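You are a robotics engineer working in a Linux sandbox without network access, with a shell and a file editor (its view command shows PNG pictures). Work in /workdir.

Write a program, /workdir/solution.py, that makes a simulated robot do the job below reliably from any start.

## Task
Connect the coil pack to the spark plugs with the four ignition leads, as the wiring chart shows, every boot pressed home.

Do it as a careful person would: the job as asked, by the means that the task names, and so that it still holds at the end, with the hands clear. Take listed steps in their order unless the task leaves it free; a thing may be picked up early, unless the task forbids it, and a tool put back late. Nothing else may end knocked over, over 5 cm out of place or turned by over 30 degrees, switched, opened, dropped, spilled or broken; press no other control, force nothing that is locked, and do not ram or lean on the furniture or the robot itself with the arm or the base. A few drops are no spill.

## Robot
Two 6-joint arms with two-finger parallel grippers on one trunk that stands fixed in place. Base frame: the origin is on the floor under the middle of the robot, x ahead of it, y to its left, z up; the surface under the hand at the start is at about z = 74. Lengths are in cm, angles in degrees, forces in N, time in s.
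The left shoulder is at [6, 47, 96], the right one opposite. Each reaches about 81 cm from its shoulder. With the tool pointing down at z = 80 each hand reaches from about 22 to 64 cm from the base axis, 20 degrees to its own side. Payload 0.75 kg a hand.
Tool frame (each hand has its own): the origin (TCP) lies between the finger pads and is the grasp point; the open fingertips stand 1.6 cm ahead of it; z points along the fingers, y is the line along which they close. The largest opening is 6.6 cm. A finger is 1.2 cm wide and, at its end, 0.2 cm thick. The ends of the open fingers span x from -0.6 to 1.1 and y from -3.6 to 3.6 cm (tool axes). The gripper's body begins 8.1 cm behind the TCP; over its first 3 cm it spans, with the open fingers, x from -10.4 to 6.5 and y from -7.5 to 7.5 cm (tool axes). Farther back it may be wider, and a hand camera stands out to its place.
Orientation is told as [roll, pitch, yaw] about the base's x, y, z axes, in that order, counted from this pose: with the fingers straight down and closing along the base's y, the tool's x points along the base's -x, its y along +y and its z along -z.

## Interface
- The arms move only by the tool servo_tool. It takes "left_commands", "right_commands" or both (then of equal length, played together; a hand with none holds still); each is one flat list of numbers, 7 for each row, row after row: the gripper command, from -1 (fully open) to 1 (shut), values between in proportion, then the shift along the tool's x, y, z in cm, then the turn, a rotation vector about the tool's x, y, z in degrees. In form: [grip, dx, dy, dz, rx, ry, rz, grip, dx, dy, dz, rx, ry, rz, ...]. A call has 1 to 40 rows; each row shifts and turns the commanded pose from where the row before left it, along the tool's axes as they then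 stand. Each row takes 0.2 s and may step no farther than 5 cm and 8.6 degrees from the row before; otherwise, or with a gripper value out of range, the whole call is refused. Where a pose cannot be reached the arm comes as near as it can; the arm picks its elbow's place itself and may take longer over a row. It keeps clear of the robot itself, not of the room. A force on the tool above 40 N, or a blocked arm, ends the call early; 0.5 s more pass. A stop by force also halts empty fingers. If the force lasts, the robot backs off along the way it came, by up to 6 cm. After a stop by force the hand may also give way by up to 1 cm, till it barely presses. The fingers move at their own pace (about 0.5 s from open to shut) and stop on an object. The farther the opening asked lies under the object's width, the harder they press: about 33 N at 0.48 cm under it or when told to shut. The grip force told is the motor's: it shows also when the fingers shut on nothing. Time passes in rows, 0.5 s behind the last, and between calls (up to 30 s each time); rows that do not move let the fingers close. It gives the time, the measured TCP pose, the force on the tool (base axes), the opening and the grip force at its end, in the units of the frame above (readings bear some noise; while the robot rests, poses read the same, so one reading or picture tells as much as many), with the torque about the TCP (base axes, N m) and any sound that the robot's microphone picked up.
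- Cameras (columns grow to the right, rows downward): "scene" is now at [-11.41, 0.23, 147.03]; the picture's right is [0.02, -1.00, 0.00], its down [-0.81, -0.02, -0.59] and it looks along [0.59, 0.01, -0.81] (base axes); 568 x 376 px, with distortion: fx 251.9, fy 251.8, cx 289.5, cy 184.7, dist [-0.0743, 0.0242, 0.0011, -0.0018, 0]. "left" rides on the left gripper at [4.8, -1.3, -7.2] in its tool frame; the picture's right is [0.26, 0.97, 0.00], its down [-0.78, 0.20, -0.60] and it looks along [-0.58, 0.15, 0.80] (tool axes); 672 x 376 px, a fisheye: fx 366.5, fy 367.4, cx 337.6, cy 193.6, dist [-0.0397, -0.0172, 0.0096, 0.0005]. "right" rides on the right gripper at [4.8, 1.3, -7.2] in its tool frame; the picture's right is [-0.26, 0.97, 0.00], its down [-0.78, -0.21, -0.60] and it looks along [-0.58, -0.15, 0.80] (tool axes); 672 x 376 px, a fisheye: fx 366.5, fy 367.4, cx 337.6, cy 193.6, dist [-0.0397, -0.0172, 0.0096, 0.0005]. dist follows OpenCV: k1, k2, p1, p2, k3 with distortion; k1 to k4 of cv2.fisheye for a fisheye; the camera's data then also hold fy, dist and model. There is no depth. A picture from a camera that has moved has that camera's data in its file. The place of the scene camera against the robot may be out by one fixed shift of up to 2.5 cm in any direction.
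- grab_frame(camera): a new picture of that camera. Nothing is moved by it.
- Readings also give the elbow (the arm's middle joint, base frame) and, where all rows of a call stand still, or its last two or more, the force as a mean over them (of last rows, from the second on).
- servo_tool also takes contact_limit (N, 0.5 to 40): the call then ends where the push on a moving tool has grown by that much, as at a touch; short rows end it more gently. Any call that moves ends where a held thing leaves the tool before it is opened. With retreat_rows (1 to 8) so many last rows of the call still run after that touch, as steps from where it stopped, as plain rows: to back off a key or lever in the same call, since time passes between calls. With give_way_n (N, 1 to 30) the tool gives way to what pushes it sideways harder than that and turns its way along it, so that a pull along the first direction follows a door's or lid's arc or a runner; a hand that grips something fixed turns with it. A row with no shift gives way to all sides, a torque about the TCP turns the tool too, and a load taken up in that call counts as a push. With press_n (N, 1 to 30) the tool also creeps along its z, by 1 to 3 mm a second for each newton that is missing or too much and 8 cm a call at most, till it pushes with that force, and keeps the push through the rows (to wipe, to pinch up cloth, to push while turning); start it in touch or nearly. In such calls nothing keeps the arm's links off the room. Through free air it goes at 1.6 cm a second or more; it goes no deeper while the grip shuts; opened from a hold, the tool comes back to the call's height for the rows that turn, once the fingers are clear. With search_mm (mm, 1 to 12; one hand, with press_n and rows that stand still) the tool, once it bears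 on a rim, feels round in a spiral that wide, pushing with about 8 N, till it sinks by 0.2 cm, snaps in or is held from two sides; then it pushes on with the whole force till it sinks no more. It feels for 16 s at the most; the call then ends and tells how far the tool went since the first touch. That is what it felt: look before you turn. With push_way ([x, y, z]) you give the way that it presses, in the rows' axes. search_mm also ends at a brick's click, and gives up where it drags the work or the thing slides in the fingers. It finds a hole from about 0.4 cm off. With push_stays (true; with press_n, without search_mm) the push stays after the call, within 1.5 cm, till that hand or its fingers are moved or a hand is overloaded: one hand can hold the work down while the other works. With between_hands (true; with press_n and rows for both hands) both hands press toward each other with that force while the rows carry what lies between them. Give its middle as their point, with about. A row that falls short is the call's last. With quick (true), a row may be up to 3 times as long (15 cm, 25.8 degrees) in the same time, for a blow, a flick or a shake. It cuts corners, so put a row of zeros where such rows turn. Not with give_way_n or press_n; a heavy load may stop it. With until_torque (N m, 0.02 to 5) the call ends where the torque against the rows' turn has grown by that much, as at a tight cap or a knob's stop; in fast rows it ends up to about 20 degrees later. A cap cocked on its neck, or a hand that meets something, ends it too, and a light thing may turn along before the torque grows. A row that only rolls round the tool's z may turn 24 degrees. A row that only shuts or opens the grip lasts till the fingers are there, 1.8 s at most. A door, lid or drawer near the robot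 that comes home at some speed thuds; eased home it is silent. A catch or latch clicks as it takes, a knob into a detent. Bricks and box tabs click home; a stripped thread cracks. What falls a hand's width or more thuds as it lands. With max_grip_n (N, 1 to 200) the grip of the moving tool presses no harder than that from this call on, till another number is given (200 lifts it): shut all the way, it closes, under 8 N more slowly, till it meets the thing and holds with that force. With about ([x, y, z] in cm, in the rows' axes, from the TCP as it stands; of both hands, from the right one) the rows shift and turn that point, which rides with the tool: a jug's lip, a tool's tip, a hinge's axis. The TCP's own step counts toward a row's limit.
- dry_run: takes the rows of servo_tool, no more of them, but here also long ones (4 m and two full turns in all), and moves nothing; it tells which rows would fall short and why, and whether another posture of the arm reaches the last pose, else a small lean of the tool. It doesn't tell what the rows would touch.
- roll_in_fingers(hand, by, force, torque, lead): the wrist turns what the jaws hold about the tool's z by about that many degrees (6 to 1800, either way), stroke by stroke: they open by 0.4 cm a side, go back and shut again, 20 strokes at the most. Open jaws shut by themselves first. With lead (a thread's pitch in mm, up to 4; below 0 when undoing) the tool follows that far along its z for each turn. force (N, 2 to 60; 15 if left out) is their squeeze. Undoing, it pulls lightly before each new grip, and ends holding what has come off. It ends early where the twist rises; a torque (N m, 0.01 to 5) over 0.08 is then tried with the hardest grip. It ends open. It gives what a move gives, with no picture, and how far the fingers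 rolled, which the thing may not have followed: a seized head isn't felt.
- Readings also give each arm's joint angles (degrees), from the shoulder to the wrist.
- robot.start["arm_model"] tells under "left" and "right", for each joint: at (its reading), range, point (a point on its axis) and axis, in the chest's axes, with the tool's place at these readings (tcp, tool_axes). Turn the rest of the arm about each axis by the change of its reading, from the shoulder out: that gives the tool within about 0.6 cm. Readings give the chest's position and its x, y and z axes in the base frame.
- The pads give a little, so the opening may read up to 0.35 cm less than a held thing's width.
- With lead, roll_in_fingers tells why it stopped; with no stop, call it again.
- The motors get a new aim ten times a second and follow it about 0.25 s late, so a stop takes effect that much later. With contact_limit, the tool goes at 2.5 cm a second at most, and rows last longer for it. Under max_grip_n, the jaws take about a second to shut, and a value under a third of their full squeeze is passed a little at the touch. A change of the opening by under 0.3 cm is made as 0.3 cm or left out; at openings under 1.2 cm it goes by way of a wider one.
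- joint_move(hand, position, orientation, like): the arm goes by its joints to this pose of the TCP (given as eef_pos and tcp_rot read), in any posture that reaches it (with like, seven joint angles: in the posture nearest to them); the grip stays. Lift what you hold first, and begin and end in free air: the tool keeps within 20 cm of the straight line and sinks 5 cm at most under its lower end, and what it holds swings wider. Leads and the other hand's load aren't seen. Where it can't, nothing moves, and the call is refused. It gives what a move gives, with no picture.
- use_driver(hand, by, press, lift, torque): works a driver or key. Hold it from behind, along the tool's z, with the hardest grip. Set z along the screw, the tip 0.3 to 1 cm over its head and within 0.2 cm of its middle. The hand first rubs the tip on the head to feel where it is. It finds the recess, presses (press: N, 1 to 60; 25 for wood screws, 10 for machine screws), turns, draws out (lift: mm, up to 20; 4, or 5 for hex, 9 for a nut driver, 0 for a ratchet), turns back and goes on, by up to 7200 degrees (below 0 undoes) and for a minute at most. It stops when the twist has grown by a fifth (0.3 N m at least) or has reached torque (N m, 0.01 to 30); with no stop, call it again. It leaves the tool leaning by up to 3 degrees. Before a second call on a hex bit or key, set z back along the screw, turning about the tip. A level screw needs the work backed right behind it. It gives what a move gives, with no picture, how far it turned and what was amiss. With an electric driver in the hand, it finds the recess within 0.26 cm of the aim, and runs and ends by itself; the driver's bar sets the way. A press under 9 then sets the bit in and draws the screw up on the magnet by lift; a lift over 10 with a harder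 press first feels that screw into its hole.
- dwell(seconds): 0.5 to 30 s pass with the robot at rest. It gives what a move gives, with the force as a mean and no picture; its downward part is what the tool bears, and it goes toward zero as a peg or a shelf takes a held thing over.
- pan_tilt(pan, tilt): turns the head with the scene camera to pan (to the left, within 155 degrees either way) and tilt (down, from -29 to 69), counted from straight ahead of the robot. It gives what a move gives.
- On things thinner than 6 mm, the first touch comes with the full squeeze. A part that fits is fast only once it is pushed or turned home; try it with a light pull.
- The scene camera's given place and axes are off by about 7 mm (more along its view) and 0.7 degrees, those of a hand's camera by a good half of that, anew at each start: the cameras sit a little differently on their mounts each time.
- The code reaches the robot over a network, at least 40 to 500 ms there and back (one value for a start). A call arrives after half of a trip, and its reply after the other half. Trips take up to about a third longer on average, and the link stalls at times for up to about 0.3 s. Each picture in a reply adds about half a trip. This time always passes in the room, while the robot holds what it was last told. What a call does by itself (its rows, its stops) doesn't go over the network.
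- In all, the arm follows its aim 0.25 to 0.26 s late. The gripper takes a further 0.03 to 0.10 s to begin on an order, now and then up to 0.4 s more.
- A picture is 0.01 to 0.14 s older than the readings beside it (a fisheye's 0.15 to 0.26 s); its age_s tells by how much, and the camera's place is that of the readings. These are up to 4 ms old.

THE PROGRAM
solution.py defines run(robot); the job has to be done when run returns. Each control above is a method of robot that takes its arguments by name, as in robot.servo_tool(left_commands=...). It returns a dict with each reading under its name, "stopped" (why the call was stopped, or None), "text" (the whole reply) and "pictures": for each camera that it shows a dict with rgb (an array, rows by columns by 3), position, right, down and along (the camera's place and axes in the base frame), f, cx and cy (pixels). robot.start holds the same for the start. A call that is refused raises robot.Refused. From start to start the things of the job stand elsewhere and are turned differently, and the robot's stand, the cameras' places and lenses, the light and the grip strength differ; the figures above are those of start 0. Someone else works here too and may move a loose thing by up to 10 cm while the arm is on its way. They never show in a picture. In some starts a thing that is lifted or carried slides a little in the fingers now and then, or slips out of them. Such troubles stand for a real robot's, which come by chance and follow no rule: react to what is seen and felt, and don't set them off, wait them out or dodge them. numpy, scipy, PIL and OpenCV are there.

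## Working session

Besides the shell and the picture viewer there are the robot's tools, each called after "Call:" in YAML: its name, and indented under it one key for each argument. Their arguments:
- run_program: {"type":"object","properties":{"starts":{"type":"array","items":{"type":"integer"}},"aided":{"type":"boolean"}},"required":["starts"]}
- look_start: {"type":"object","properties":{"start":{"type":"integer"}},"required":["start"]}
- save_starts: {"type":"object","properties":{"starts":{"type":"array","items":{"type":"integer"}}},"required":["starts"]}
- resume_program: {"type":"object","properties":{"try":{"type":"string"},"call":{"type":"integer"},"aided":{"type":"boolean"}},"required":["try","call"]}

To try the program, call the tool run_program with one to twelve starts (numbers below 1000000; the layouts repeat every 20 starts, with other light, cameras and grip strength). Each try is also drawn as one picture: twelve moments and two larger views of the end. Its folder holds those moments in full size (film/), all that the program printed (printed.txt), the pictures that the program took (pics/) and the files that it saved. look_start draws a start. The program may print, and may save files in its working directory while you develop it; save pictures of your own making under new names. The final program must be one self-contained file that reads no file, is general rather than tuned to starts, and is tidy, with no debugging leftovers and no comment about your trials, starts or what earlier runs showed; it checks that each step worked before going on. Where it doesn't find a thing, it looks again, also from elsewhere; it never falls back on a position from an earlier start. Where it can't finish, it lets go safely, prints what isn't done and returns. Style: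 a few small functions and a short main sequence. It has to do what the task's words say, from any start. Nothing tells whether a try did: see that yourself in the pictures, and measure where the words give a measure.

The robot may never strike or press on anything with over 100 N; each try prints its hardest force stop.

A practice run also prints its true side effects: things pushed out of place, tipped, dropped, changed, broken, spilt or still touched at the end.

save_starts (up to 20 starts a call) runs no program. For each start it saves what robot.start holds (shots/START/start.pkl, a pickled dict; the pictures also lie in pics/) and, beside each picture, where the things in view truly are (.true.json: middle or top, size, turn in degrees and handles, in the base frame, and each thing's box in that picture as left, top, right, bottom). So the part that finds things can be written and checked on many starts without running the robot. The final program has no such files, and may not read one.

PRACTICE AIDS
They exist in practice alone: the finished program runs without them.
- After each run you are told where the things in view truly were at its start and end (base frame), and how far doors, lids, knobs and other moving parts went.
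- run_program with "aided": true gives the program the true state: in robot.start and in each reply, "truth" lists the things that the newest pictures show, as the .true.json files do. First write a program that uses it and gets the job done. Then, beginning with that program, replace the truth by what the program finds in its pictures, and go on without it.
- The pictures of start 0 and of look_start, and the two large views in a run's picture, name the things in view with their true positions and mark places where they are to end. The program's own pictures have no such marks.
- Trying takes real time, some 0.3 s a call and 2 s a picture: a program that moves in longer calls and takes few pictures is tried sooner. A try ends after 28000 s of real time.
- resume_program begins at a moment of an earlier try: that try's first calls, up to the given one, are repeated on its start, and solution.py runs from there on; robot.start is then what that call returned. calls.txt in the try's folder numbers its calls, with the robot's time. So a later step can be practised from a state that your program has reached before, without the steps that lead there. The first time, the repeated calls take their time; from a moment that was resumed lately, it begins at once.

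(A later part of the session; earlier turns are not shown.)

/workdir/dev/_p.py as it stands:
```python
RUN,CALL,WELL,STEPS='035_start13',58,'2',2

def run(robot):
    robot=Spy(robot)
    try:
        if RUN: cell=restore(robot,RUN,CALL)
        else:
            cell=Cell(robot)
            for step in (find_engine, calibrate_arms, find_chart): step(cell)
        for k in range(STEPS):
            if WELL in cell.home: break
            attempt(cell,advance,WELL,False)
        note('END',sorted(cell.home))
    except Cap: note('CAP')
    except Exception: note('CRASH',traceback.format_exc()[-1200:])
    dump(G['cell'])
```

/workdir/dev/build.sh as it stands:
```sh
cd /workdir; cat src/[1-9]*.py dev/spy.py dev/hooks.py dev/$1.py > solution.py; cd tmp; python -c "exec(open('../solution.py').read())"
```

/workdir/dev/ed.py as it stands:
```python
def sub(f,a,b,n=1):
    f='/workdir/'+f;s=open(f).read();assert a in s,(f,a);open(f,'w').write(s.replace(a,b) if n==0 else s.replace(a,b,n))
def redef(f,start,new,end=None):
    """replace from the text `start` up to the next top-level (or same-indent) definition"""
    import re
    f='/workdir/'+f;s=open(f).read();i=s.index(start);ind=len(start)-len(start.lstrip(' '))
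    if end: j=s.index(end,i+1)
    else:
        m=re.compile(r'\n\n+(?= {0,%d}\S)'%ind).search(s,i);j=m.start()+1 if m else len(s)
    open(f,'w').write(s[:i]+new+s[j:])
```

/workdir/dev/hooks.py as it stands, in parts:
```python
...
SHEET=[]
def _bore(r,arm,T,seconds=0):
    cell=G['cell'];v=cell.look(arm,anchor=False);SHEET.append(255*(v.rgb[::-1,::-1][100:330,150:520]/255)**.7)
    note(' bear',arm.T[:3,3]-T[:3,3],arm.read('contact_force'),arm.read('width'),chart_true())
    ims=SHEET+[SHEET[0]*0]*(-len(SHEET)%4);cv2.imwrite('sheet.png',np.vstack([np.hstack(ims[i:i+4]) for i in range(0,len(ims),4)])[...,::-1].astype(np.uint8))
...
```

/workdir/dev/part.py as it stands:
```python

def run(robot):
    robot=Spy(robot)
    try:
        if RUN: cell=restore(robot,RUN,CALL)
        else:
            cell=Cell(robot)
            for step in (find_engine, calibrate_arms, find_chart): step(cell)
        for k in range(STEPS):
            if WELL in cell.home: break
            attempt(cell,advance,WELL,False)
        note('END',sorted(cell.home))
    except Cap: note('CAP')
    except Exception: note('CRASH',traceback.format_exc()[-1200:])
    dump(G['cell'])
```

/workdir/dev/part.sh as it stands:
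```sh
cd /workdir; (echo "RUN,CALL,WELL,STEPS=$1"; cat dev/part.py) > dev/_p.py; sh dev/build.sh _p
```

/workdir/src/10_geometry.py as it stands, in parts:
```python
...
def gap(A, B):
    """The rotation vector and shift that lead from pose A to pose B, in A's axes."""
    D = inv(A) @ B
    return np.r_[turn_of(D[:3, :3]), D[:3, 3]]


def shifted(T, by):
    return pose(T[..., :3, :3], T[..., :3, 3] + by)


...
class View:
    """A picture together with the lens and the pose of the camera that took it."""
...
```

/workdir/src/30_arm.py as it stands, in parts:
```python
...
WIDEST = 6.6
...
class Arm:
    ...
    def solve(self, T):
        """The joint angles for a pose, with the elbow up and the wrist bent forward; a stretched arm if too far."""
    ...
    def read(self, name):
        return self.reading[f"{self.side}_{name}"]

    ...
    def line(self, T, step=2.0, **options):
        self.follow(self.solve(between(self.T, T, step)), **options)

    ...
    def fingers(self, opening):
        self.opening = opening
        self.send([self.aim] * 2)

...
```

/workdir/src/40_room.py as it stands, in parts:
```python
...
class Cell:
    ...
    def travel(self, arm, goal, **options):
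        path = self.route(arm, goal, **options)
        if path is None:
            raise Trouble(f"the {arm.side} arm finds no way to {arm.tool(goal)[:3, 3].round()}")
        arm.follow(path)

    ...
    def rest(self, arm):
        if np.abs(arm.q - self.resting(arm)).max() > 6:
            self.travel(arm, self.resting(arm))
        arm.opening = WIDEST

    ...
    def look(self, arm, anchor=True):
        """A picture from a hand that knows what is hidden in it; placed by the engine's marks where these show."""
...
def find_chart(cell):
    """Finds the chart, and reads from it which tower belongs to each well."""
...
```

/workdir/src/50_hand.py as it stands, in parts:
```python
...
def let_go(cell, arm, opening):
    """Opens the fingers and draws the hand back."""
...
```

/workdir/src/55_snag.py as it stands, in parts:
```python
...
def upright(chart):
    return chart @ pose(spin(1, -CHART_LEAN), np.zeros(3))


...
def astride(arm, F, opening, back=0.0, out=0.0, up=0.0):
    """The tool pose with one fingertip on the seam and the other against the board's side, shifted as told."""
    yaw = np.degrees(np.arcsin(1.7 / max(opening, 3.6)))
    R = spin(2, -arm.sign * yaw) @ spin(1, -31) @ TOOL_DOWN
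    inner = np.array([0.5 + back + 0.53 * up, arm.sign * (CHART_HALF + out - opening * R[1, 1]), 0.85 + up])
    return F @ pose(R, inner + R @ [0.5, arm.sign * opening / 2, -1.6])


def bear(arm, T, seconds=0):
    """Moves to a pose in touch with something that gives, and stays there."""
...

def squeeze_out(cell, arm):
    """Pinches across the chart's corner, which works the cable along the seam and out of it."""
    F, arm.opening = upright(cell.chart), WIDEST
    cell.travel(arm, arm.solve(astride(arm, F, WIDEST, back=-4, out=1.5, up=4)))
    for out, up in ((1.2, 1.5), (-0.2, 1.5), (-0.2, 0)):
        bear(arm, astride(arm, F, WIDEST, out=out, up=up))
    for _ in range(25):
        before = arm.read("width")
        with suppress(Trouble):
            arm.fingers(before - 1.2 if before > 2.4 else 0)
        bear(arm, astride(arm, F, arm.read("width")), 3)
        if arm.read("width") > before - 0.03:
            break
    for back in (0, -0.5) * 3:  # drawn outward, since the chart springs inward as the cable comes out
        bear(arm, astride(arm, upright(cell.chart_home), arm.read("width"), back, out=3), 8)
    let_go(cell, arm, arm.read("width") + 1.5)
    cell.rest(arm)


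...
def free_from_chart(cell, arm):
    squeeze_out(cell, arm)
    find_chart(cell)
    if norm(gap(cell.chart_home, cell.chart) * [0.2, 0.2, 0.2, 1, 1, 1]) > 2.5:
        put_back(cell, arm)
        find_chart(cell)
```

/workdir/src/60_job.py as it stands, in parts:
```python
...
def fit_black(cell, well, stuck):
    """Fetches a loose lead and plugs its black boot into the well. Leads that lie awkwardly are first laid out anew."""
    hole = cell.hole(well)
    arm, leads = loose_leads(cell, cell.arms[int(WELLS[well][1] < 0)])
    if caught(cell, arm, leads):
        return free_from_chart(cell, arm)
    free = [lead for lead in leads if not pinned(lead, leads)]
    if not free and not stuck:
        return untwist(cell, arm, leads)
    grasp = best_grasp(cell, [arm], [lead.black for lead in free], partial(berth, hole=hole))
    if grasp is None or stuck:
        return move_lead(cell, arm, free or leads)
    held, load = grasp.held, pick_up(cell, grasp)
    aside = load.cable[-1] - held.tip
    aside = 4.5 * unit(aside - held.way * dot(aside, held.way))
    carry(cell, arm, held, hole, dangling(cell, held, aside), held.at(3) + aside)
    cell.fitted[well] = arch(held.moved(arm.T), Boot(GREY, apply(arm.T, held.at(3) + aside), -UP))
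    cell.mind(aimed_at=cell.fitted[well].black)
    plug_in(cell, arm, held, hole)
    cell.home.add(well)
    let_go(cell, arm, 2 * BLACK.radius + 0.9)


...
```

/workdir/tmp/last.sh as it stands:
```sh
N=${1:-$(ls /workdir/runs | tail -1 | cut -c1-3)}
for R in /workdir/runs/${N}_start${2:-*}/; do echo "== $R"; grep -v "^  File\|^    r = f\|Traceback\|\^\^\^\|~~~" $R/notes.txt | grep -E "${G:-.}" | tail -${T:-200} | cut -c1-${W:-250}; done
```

View /workdir/runs/046_start13/film.png

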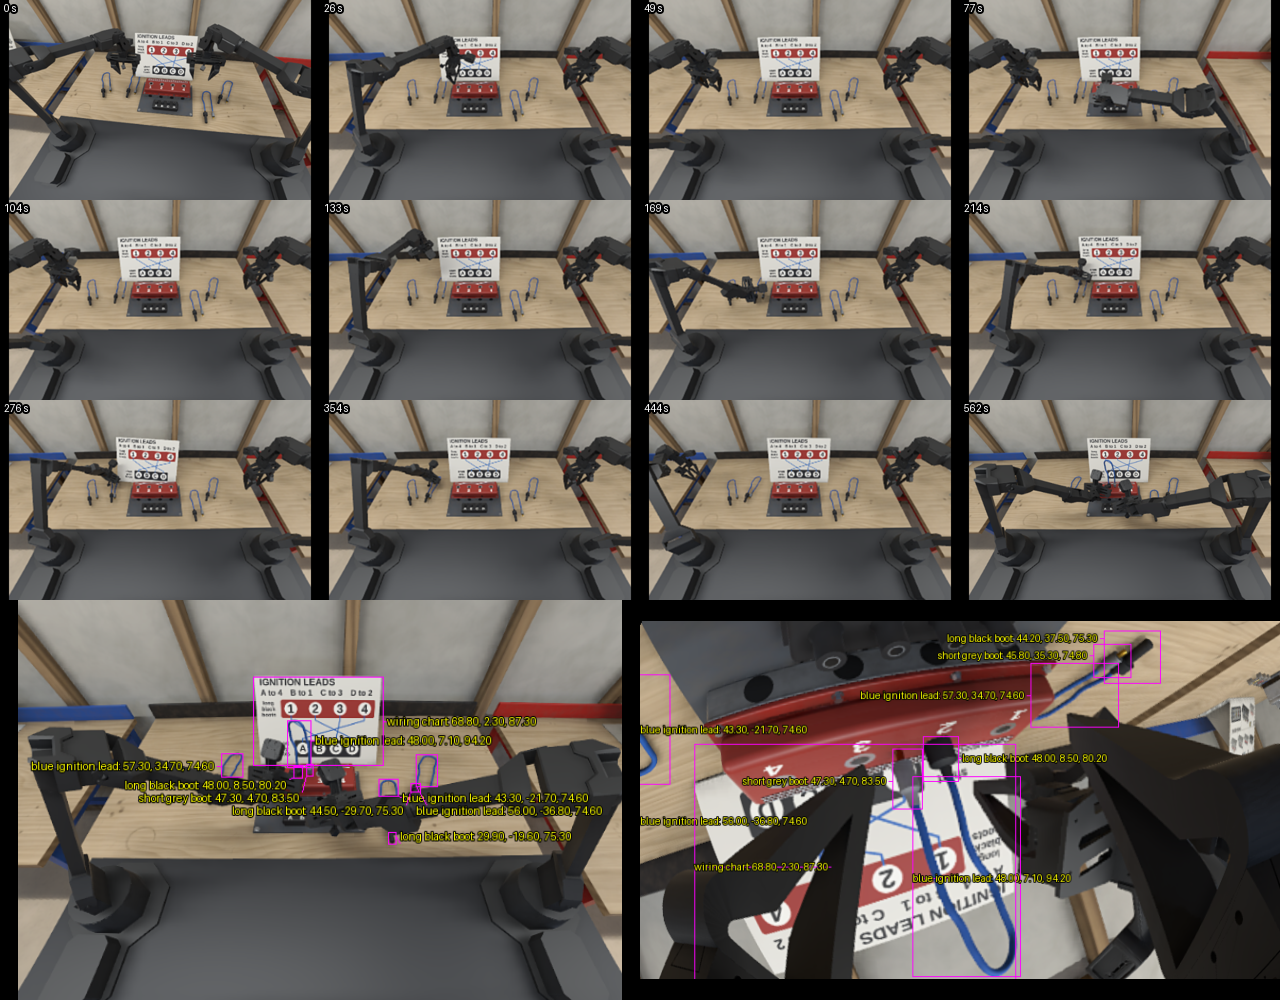

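View /workdir/runs/046_start13/sheet.png

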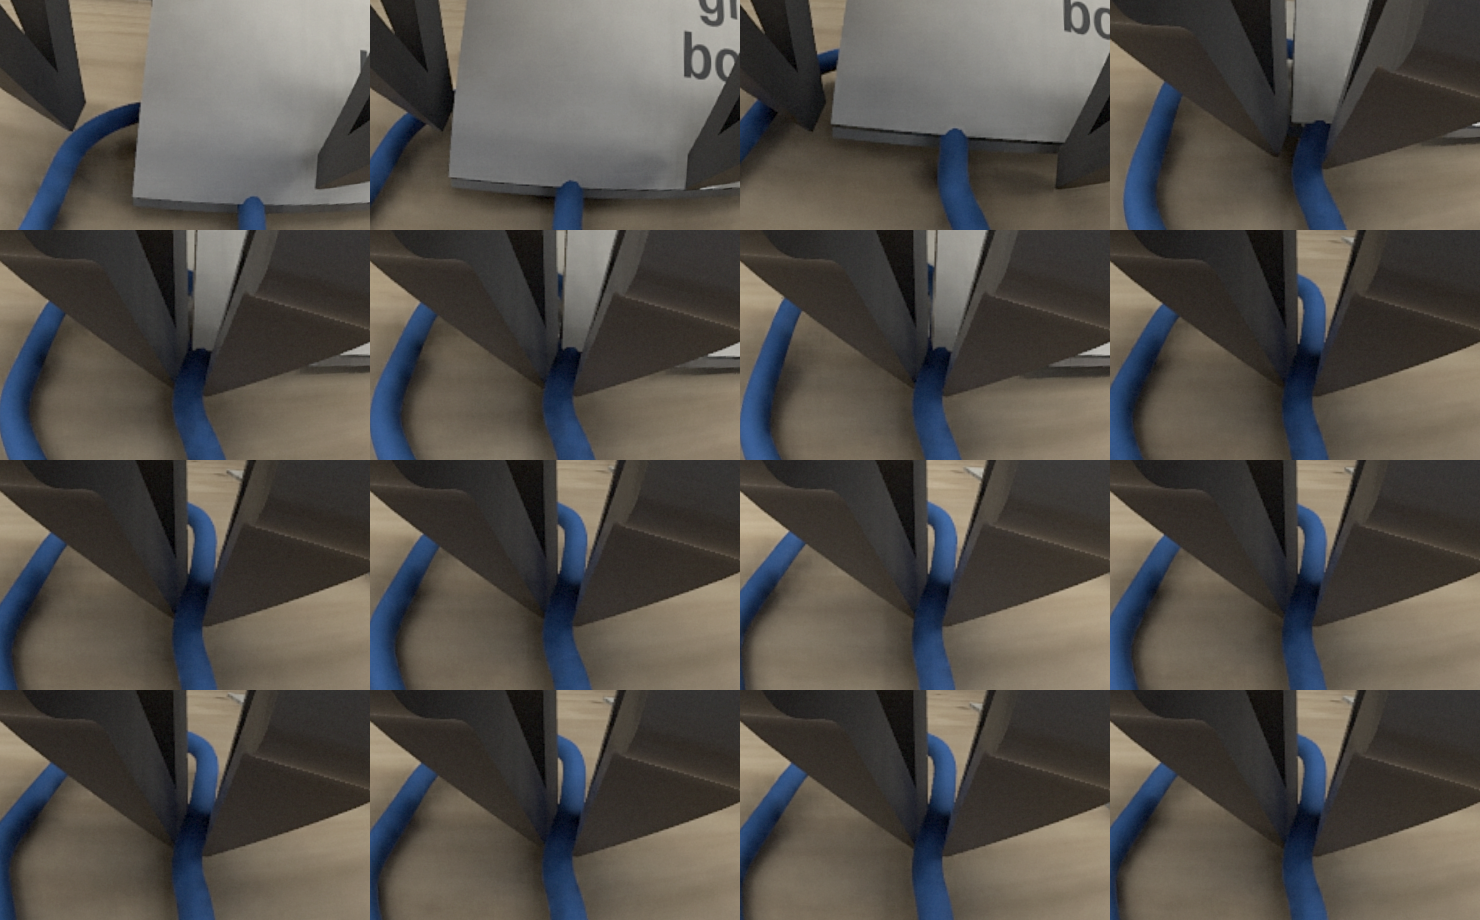

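View /workdir/runs/035_start4/film.png

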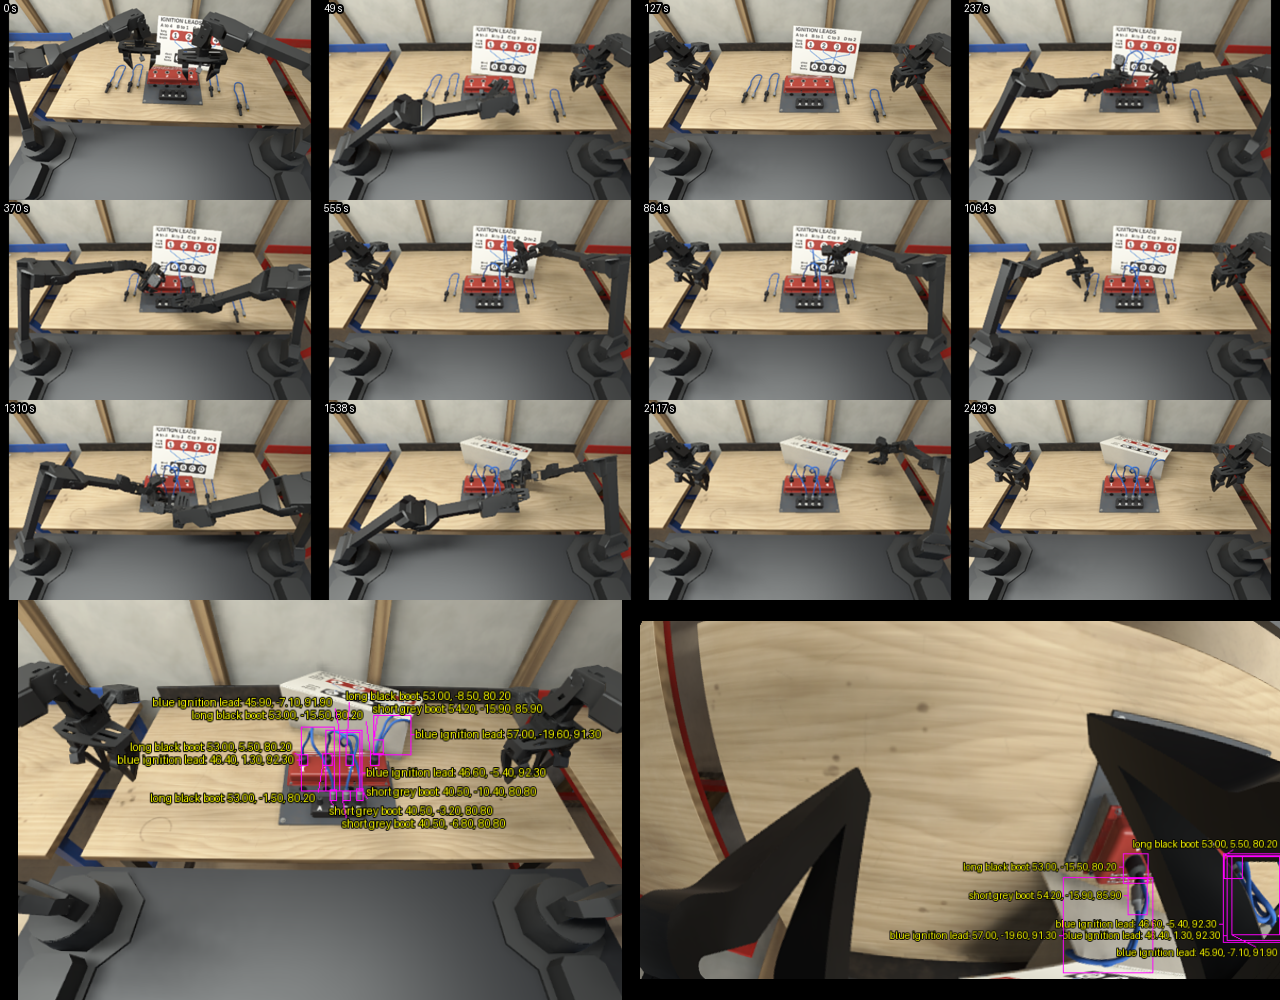

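```bash
cd /workdir && python - <<'E'
s=open('src/55_snag.py').read()
i=s.index('def squeeze_out')
s=s[:i]+'''def straddle(cell, arm):
    """Sets the open fingers across the chart's corner, a little above the seam."""
    F, arm.opening = upright(cell.chart), WIDEST
    cell.travel(arm, arm.solve(astride(arm, F, WIDEST, back=-4, out=1.5, up=4)))
    for out in (1.2, -0.2):
        bear(arm, astride(arm, F, WIDEST, out=out, up=1.5))


def outward(cell, arm):
    """How far the chart stands from its first place, toward this hand's side."""
    return arm.sign * gap(cell.chart_home, cell.chart)[4]


def squeeze_out(cell, arm):
    """Pinches across the chart's corner, which works the cable along the seam and out of it.
    The chart springs inward as the cable comes out, so it is first drawn outward."""
    F, out = upright(cell.chart), max(8 - outward(cell, arm), 0)
    straddle(cell, arm)
    for shift in np.linspace(-0.2, out, 4):
        bear(arm, astride(arm, F, WIDEST, out=shift))
    for _ in range(25):
        before = arm.read("width")
        with suppress(Trouble):
            arm.fingers(before - 1.2 if before > 2.4 else 0)
        bear(arm, astride(arm, F, arm.read("width"), out=out), 3)
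        if arm.read("width") > before - 0.03:
            break
    for back in (0, -0.5) * 3:
        bear(arm, astride(arm, F, arm.read("width"), back, out), 8)
    let_go(cell, arm, arm.read("width") + 1.5)
    cell.rest(arm)
    find_chart(cell)


def put_back(cell, arm):
    """Pushes the chart inward by its corner, to where it stood at first."""
    straddle(cell, arm)
    bear(arm, astride(arm, upright(cell.chart_home), WIDEST, up=1.5))
    arm.line(shifted(arm.T, 1.2 * arm.sign * cell.chart_home[:3, 1]), step=0.7)
    let_go(cell, arm, WIDEST)
    cell.rest(arm)
    find_chart(cell)
'''
open('src/55_snag.py','w').write(s)
exec(open('dev/ed.py').read())
sub('src/60_job.py','''        return free_from_chart(cell, arm)
''','''        return squeeze_out(cell, arm)
    if outward(cell, arm) > 2.2 and not stuck:
        return put_back(cell, arm)
''')
E
sh dev/part.sh "'035_start13',58,'2',3"
```

```text
(no output)
```

Call:
resume_program:
  try: "035_start13"
  call: 58
  aided: true

```text
start 13: the program ran to its end; ended at 236 s after 87 calls; force stops 0; side effects: lead chart is still touched; ht lead is still touched; picture: runs/047_start13/film.png
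truly, at the start (base frame, cm): blue ignition lead middle [54.7, 50.9, 74.6]; long black boot middle [41.5, 47.7, 75.3], turned -66.0 degrees; short grey boot middle [45.1, 44.1, 74.8], turned -67.0 degrees; blue ignition lead middle [56.5, 29.2, 74.8]; long black boot middle [43.2, 31.1, 75.3], turned -86.0 degrees; short grey boot middle [45.0, 26.4, 74.8], turned -88.0 degrees; blue ignition lead middle [43.3, -21.7, 74.6]; long black boot middle [29.9, -19.6, 75.3], turned -89.0 degrees; short grey boot middle [31.9, -24.4, 74.8], turned -89.0 degrees; blue ignition lead middle [56.0, -36.8, 74.6]; long black boot middle [44.5, -29.7, 75.3], turned -111.0 degrees; short grey boot middle [44.5, -34.9, 74.8], turned -112.0 degrees; wiring chart middle [69.9, 8.8, 87.4], turned -90.0 degrees
truly, at the end (base frame, cm): blue ignition lead middle [54.7, 50.9, 74.6]; long black boot middle [41.5, 47.7, 75.3], turned -66.0 degrees; short grey boot middle [45.1, 44.1, 74.8], turned -67.0 degrees; blue ignition lead middle [57.5, 36.4, 74.8]; long black boot middle [44.1, 36.4, 75.3], turned -76.0 degrees; short grey boot middle [46.6, 34.8, 74.9], turned -94.0 degrees; blue ignition lead middle [43.3, -21.7, 74.6]; long black boot middle [29.9, -19.6, 75.3], turned -89.0 degrees; short grey boot middle [31.9, -24.4, 74.8], turned -89.0 degrees; blue ignition lead middle [56.0, -36.8, 74.6]; long black boot middle [44.5, -29.7, 75.3], turned -111.0 degrees; short grey boot middle [44.5, -34.9, 74.8], turned -112.0 degrees; wiring chart middle [69.3, 16.2, 87.4], turned -96.0 degrees
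Setback: the left arm was stopped (stopped in row 1 (left hand): the held thing left the tool; the commanded pose is now the measured one)
```

```bash
cd /workdir && W=220 sh tmp/last.sh 047; cat runs/047_start13/calls.txt | tail -22 | cut -c1-200
```

```text
== /workdir/runs/047_start13/
#58 t0 c0 STEP 2 False []
#89 t168 c16  survey 10 [black [40.  30.9 75.2] [-1.   -0.06 -0.01] s0.95 -> None n37 top75] False
#89 t168 c16  survey 10 [black [38.6 46.5 75.2] [-0.92 -0.38 -0.01] s0.62 -> grey [43.6 43.3 74.8] [-0.92 -0.39  0.  ] s0.72 n37 top75] False
#98 t186 c17  CAUGHT
#104 t197 c17  bear [ 0.06  0.03 -0.03] [-6.8, 1.7, -0.7] 6.6 [([70.7, 8.5, 87.4], -91.0, 1)]
#110 t202 c17  bear [-0.23 -0.06 -0.29] [11.2, -4.7, -5.8] 6.6 [([70.8, 8.4, 87.4], -91.0, 1)]
#116 t206 c17  bear [-0.05  0.08 -0.09] [-4.2, 2.3, 1.8] 6.6 [([70.8, 8.5, 87.3], -91.0, 0)]
#122 t212 c18  bear [-0.02  0.04  0.03] [-4.2, 0.9, 0.2] 6.56 [([70.5, 10.1, 87.4], -91.0, 1)]
#128 t217 c18  bear [-0.14 -0.15 -0.07] [-4.1, -0.7, -0.4] 6.56 [([70.0, 13.3, 87.5], -93.0, 1)]
#134 t222 c18  bear [-0.31 -0.55 -0.12] [-9.8, -2.0, 7.3] 6.58 [([69.4, 15.8, 87.4], -94.0, 1)]
#141 t234 c18    call servo_tool {} {'stopped': 'stopped in row 1 (left hand): the held thing left the tool; the commanded pose is now the measured one'} 
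#142 t234 c18 PRINT Setback: the left arm was stopped (stopped in row 1 (left hand): the held thing left the tool; the commanded pose is now the measured one)
#144 t236 c18 CRASH  "solution.py", line 1920, in run
    attempt(cell,advance,WELL,False)
    withdraw(cell)
    let_go(cell, arm, max(arm.opening, arm.read("width") + 1.5))
    arm.fingers(opening)
    self.send([self.aim] * 2)
    self.reading = self.robot.servo_tool(**commands, **options)
Refused: -1.0575757575757576 is not a number from -1 to 1
123 213.5 s servo_tool
124 214.4 s servo_tool
125 215.2 s servo_tool
126 216.1 s servo_tool
127 216.9 s servo_tool
128 217.1 s grab_frame
129 218.9 s servo_tool
130 219.8 s servo_tool
131 220.6 s servo_tool
132 221.6 s servo_tool
133 222.4 s servo_tool
134 222.6 s grab_frame
135 224.3 s servo_tool
136 225.4 s servo_tool
137 226.7 s servo_tool
138 228.1 s servo_tool
139 229.0 s servo_tool
140 232.6 s dwell
141 233.6 s servo_tool
142 234.5 s joint_move
143 235.3 s joint_move
144 236.2 s joint_move
```

View /workdir/runs/047_start13/sheet.png

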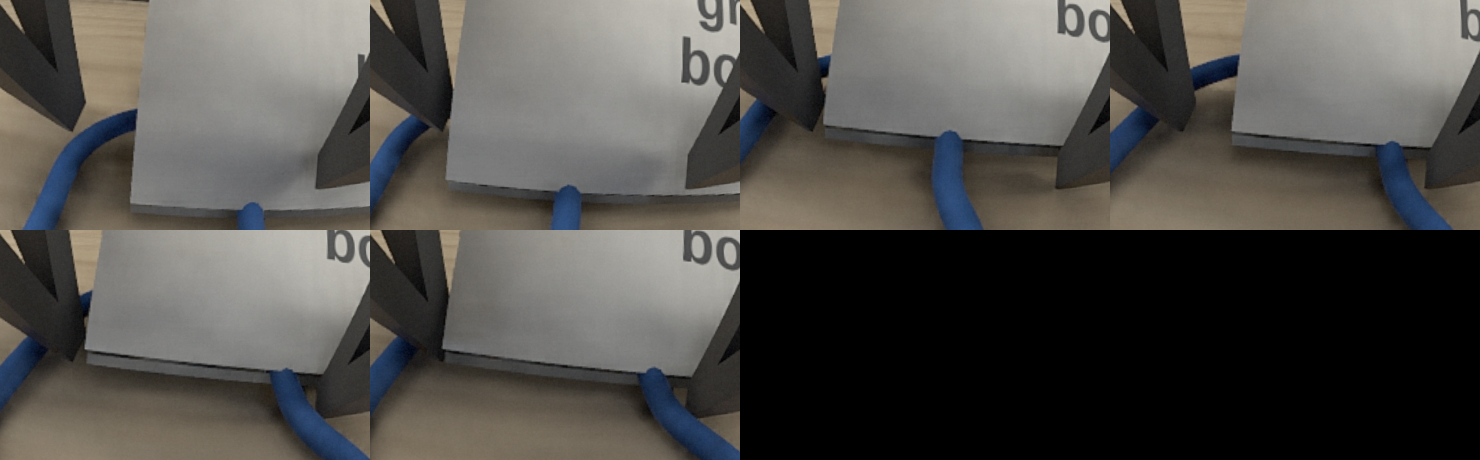

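```bash
cd /workdir && python - <<'E'
exec(open('dev/ed.py').read())
sub('src/30_arm.py','''        self.opening = opening
''','''        self.opening = min(opening, WIDEST)
''')
sub('dev/hooks.py','''    cell=G['cell'];v=cell.look(arm,anchor=False);SHEET''','''    cell=G['cell'];v=View(cell.robot.grab_frame(camera=arm.side)["pictures"][arm.side]);SHEET''')
E
grep -n "grab_frame" dev/spy.py | head; sh dev/part.sh "'035_start13',58,'2',3"
```

```text
(no output)
```

Call:
resume_program:
  try: "035_start13"
  call: 58
  aided: true

```text
start 13: the program ran to its end; ended at 635 s after 287 calls; force stops 0; side effects: none; picture: runs/048_start13/film.png
truly, at the start (base frame, cm): blue ignition lead middle [54.7, 50.9, 74.6]; long black boot middle [41.5, 47.7, 75.3], turned -66.0 degrees; short grey boot middle [45.1, 44.1, 74.8], turned -67.0 degrees; blue ignition lead middle [56.5, 29.2, 74.8]; long black boot middle [43.2, 31.1, 75.3], turned -86.0 degrees; short grey boot middle [45.0, 26.4, 74.8], turned -88.0 degrees; blue ignition lead middle [43.3, -21.7, 74.6]; long black boot middle [29.9, -19.6, 75.3], turned -89.0 degrees; short grey boot middle [31.9, -24.4, 74.8], turned -89.0 degrees; blue ignition lead middle [56.0, -36.8, 74.6]; long black boot middle [44.5, -29.7, 75.3], turned -111.0 degrees; short grey boot middle [44.5, -34.9, 74.8], turned -112.0 degrees; wiring chart middle [69.9, 8.8, 87.4], turned -90.0 degrees
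truly, at the end (base frame, cm): blue ignition lead middle [48.7, 7.4, 94.2]; long black boot middle [48.0, 8.5, 80.2], turned -85.0 degrees; short grey boot middle [49.7, 4.9, 83.5], turned -77.0 degrees; blue ignition lead middle [58.1, 40.5, 74.6]; long black boot middle [45.0, 42.6, 75.3], turned -89.0 degrees; short grey boot middle [46.5, 40.5, 74.8], turned -100.0 degrees; blue ignition lead middle [43.3, -21.7, 74.6]; long black boot middle [29.9, -19.6, 75.3], turned -89.0 degrees; short grey boot middle [31.9, -24.4, 74.8], turned -89.0 degrees; blue ignition lead middle [56.0, -36.8, 74.6]; long black boot middle [44.5, -29.7, 75.3], turned -111.0 degrees; short grey boot middle [44.5, -34.9, 74.8], turned -112.0 degrees; wiring chart middle [70.7, 8.8, 87.3], turned -90.0 degrees
```

```bash
cd /workdir && W=200 G='bear|CAUGHT|STEP|PRINT|wiring|END|call|CRASH' sh tmp/last.sh 048
```

```text
== /workdir/runs/048_start13/
#58 t0 c1 STEP 2 False []
#98 t189 c18  CAUGHT
#104 t197 c18  bear [-0.09  0.07 -0.36] [-0.1, 0.0, -4.3] 6.6 [([70.7, 8.4, 87.4], -91.0, 0)]
#109 t201 c18  bear [-0.17  0.07 -0.28] [8.0, -2.4, -4.9] 6.6 [([70.9, 8.2, 87.4], -90.0, 1)]
#114 t205 c18  bear [ 0.01  0.13 -0.11] [-12.4, 5.2, 10.1] 6.6 [([70.9, 8.2, 87.4], -90.0, 1)]
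#119 t209 c18  bear [-0.11  0.12 -0.1 ] [-11.2, 0.7, 4.6] 6.56 [([70.5, 9.5, 87.4], -91.0, 1)]
#124 t214 c19  bear [-0.18 -0.02 -0.11] [-11.6, -0.2, 8.1] 6.58 [([70.1, 12.6, 87.4], -92.0, 1)]
#129 t218 c19  bear [-0.14 -0.12 -0.12] [-13.1, -0.9, 9.1] 6.56 [([69.7, 15.7, 87.4], -94.0, 1)]
#130 t220 c19    call servo_tool {} {'stopped': 'stopped in row 2 (left hand): the held thing left the tool; the commanded pose is now the measured one'} 
#137 t228 c19  bear [-0.16 -0.04 -0.07] [-0.2, -1.7, -2.2] 5.25 [([69.4, 16.3, 87.3], -95.0, 0)]
#141 t234 c19  bear [-0.08 -0.08 -0.07] [-2.2, -2.1, 4.4] 4.37 [([69.4, 16.0, 87.3], -95.0, 0)]
#148 t243 c19  bear [-0.05 -0.07 -0.1 ] [4.9, -1.4, -0.4] 3.5 [([69.4, 16.0, 87.3], -95.0, 0)]
#153 t250 c19  bear [-0.06 -0.11 -0.13] [-9.3, -0.5, 6.6] 2.96 [([68.6, 15.8, 87.3], -97.0, 0)]
#160 t259 c19  bear [-0.18 -0.19 -0.1 ] [-0.7, -1.1, -3.3] 2.57 [([68.8, 16.0, 87.3], -96.0, 0)]
#167 t272 c19  bear [-0.03  0.03 -0.05] [-3.0, -2.1, -0.4] 1.97 [([69.0, 16.1, 87.4], -96.0, 0)]
#171 t283 c19  bear [-0.11 -0.12 -0.11] [9.0, -1.7, -2.8] 1.14 [([69.0, 15.9, 87.3], -95.0, 0)]
#178 t291 c19  bear [-0.1   0.01 -0.04] [-0.9, -1.9, 1.1] 0.61 [([69.1, 16.0, 87.4], -95.0, 1)]
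#184 t299 c19  bear [ 0.03 -0.05 -0.01] [4.7, -2.0, -0.7] 0.59 [([69.1, 16.1, 87.4], -95.0, 1)]
#189 t310 c19  bear [ 0.06 -0.01 -0.06] [-3.6, -0.3, 2.5] 0.59 [([69.1, 16.1, 87.3], -96.0, 0)]
#193 t321 c19  bear [-0.24  0.01 -0.1 ] [6.0, -0.6, 0.6] 0.61 [([68.6, 16.2, 87.4], -94.0, 0)]
#199 t334 c20  bear [-0.24  0.13 -0.02] [6.0, 0.5, 0.4] 0.59 [([69.1, 14.9, 87.3], -96.0, 0)]
#204 t345 c20  bear [-0.    0.06  0.1 ] [-6.0, 0.7, 1.3] 0.59 [([69.1, 14.9, 87.3], -96.0, 0)]
#208 t356 c20  bear [ 0.04 -0.01 -0.01] [-4.2, 0.3, 2.4] 0.59 [([69.1, 14.9, 87.3], -96.0, 0)]
#214 t369 c20  bear [ 0.13 -0.06  0.2 ] [-2.7, 0.7, 0.6] 0.59 [([69.1, 14.9, 87.3], -96.0, 0)]
#226 t398 c21 wiring {'1': 'B', '2': 'D', '3': 'C', '4': 'A'} 15 engine [48.17  4.97] chart [59.75 15.81] -7.0
#226 t398 c21 STEP 2 False []
#260 t476 c38  bear [-0.31 -0.22 -0.5 ] [7.7, -2.3, -5.7] 6.6 [([69.5, 14.7, 87.3], -96.0, 0)]
#265 t479 c39  bear [-0.01  0.09 -0.16] [4.7, 0.5, -1.9] 6.6 [([69.5, 14.7, 87.3], -96.0, 0)]
#270 t485 c39  bear [-0.18  0.1  -0.54] [12.2, -3.2, -5.8] 6.6 [([70.7, 8.8, 87.3], -90.0, 0)]
#283 t515 c39 wiring {'1': 'B', '2': 'D', '3': 'C', '4': 'A'} 26 engine [48.17  4.97] chart [61.22  8.86] -2.0
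#283 t515 c39 STEP 2 False []
#341 t624 c55    call servo_tool {'press_n': 20, 'give_way_n': 1} {'heard': 'snap'} 
#345 t635 c55 END ['2']
```

```bash
cd /workdir && sh dev/part.sh "'035_start4',205,'3',5"
```

```text
(no output)
```

Call:
resume_program:
  try: "035_start4"
  call: 205
  aided: true

```text
start 4: the program ran to its end; ended at 2090 s after 825 calls; force stops 0; side effects: none; picture: runs/049_start4/film.png
truly, at the start (base frame, cm): blue ignition lead middle [57.9, 30.0, 74.6]; long black boot middle [44.9, 33.8, 75.3], turned -96.0 degrees; short grey boot middle [46.3, 28.8, 74.8], turned -96.0 degrees; blue ignition lead middle [59.2, 18.0, 74.6]; long black boot middle [45.9, 20.8, 75.3], turned -92.0 degrees; short grey boot middle [47.6, 16.0, 74.8], turned -92.0 degrees; blue ignition lead middle [57.4, -31.1, 74.8]; long black boot middle [44.3, -27.9, 75.3], turned -94.0 degrees; short grey boot middle [45.8, -32.8, 74.8], turned -93.0 degrees; blue ignition lead middle [45.3, -45.7, 74.6]; long black boot middle [32.3, -42.1, 75.3], turned -95.0 degrees; short grey boot middle [33.7, -47.0, 74.8], turned -95.0 degrees
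truly, at the end (base frame, cm): blue ignition lead middle [46.9, -6.6, 92.4]; long black boot middle [53.0, -1.5, 80.2], turned -120.0 degrees; short grey boot middle [40.5, -10.4, 80.8], turned -118.0 degrees; blue ignition lead middle [59.2, 18.0, 74.6]; long black boot middle [45.9, 20.8, 75.3], turned -92.0 degrees; short grey boot middle [47.6, 16.0, 74.8], turned -92.0 degrees; blue ignition lead middle [54.8, -40.5, 74.9]; long black boot middle [41.8, -35.9, 75.1], turned -100.0 degrees; short grey boot middle [45.7, -51.1, 74.9], turned -52.0 degrees; blue ignition lead middle [41.3, -53.1, 74.6]; long black boot middle [33.4, -42.1, 75.3], turned -135.0 degrees; short grey boot middle [32.3, -46.1, 74.9], turned -141.0 degrees
```

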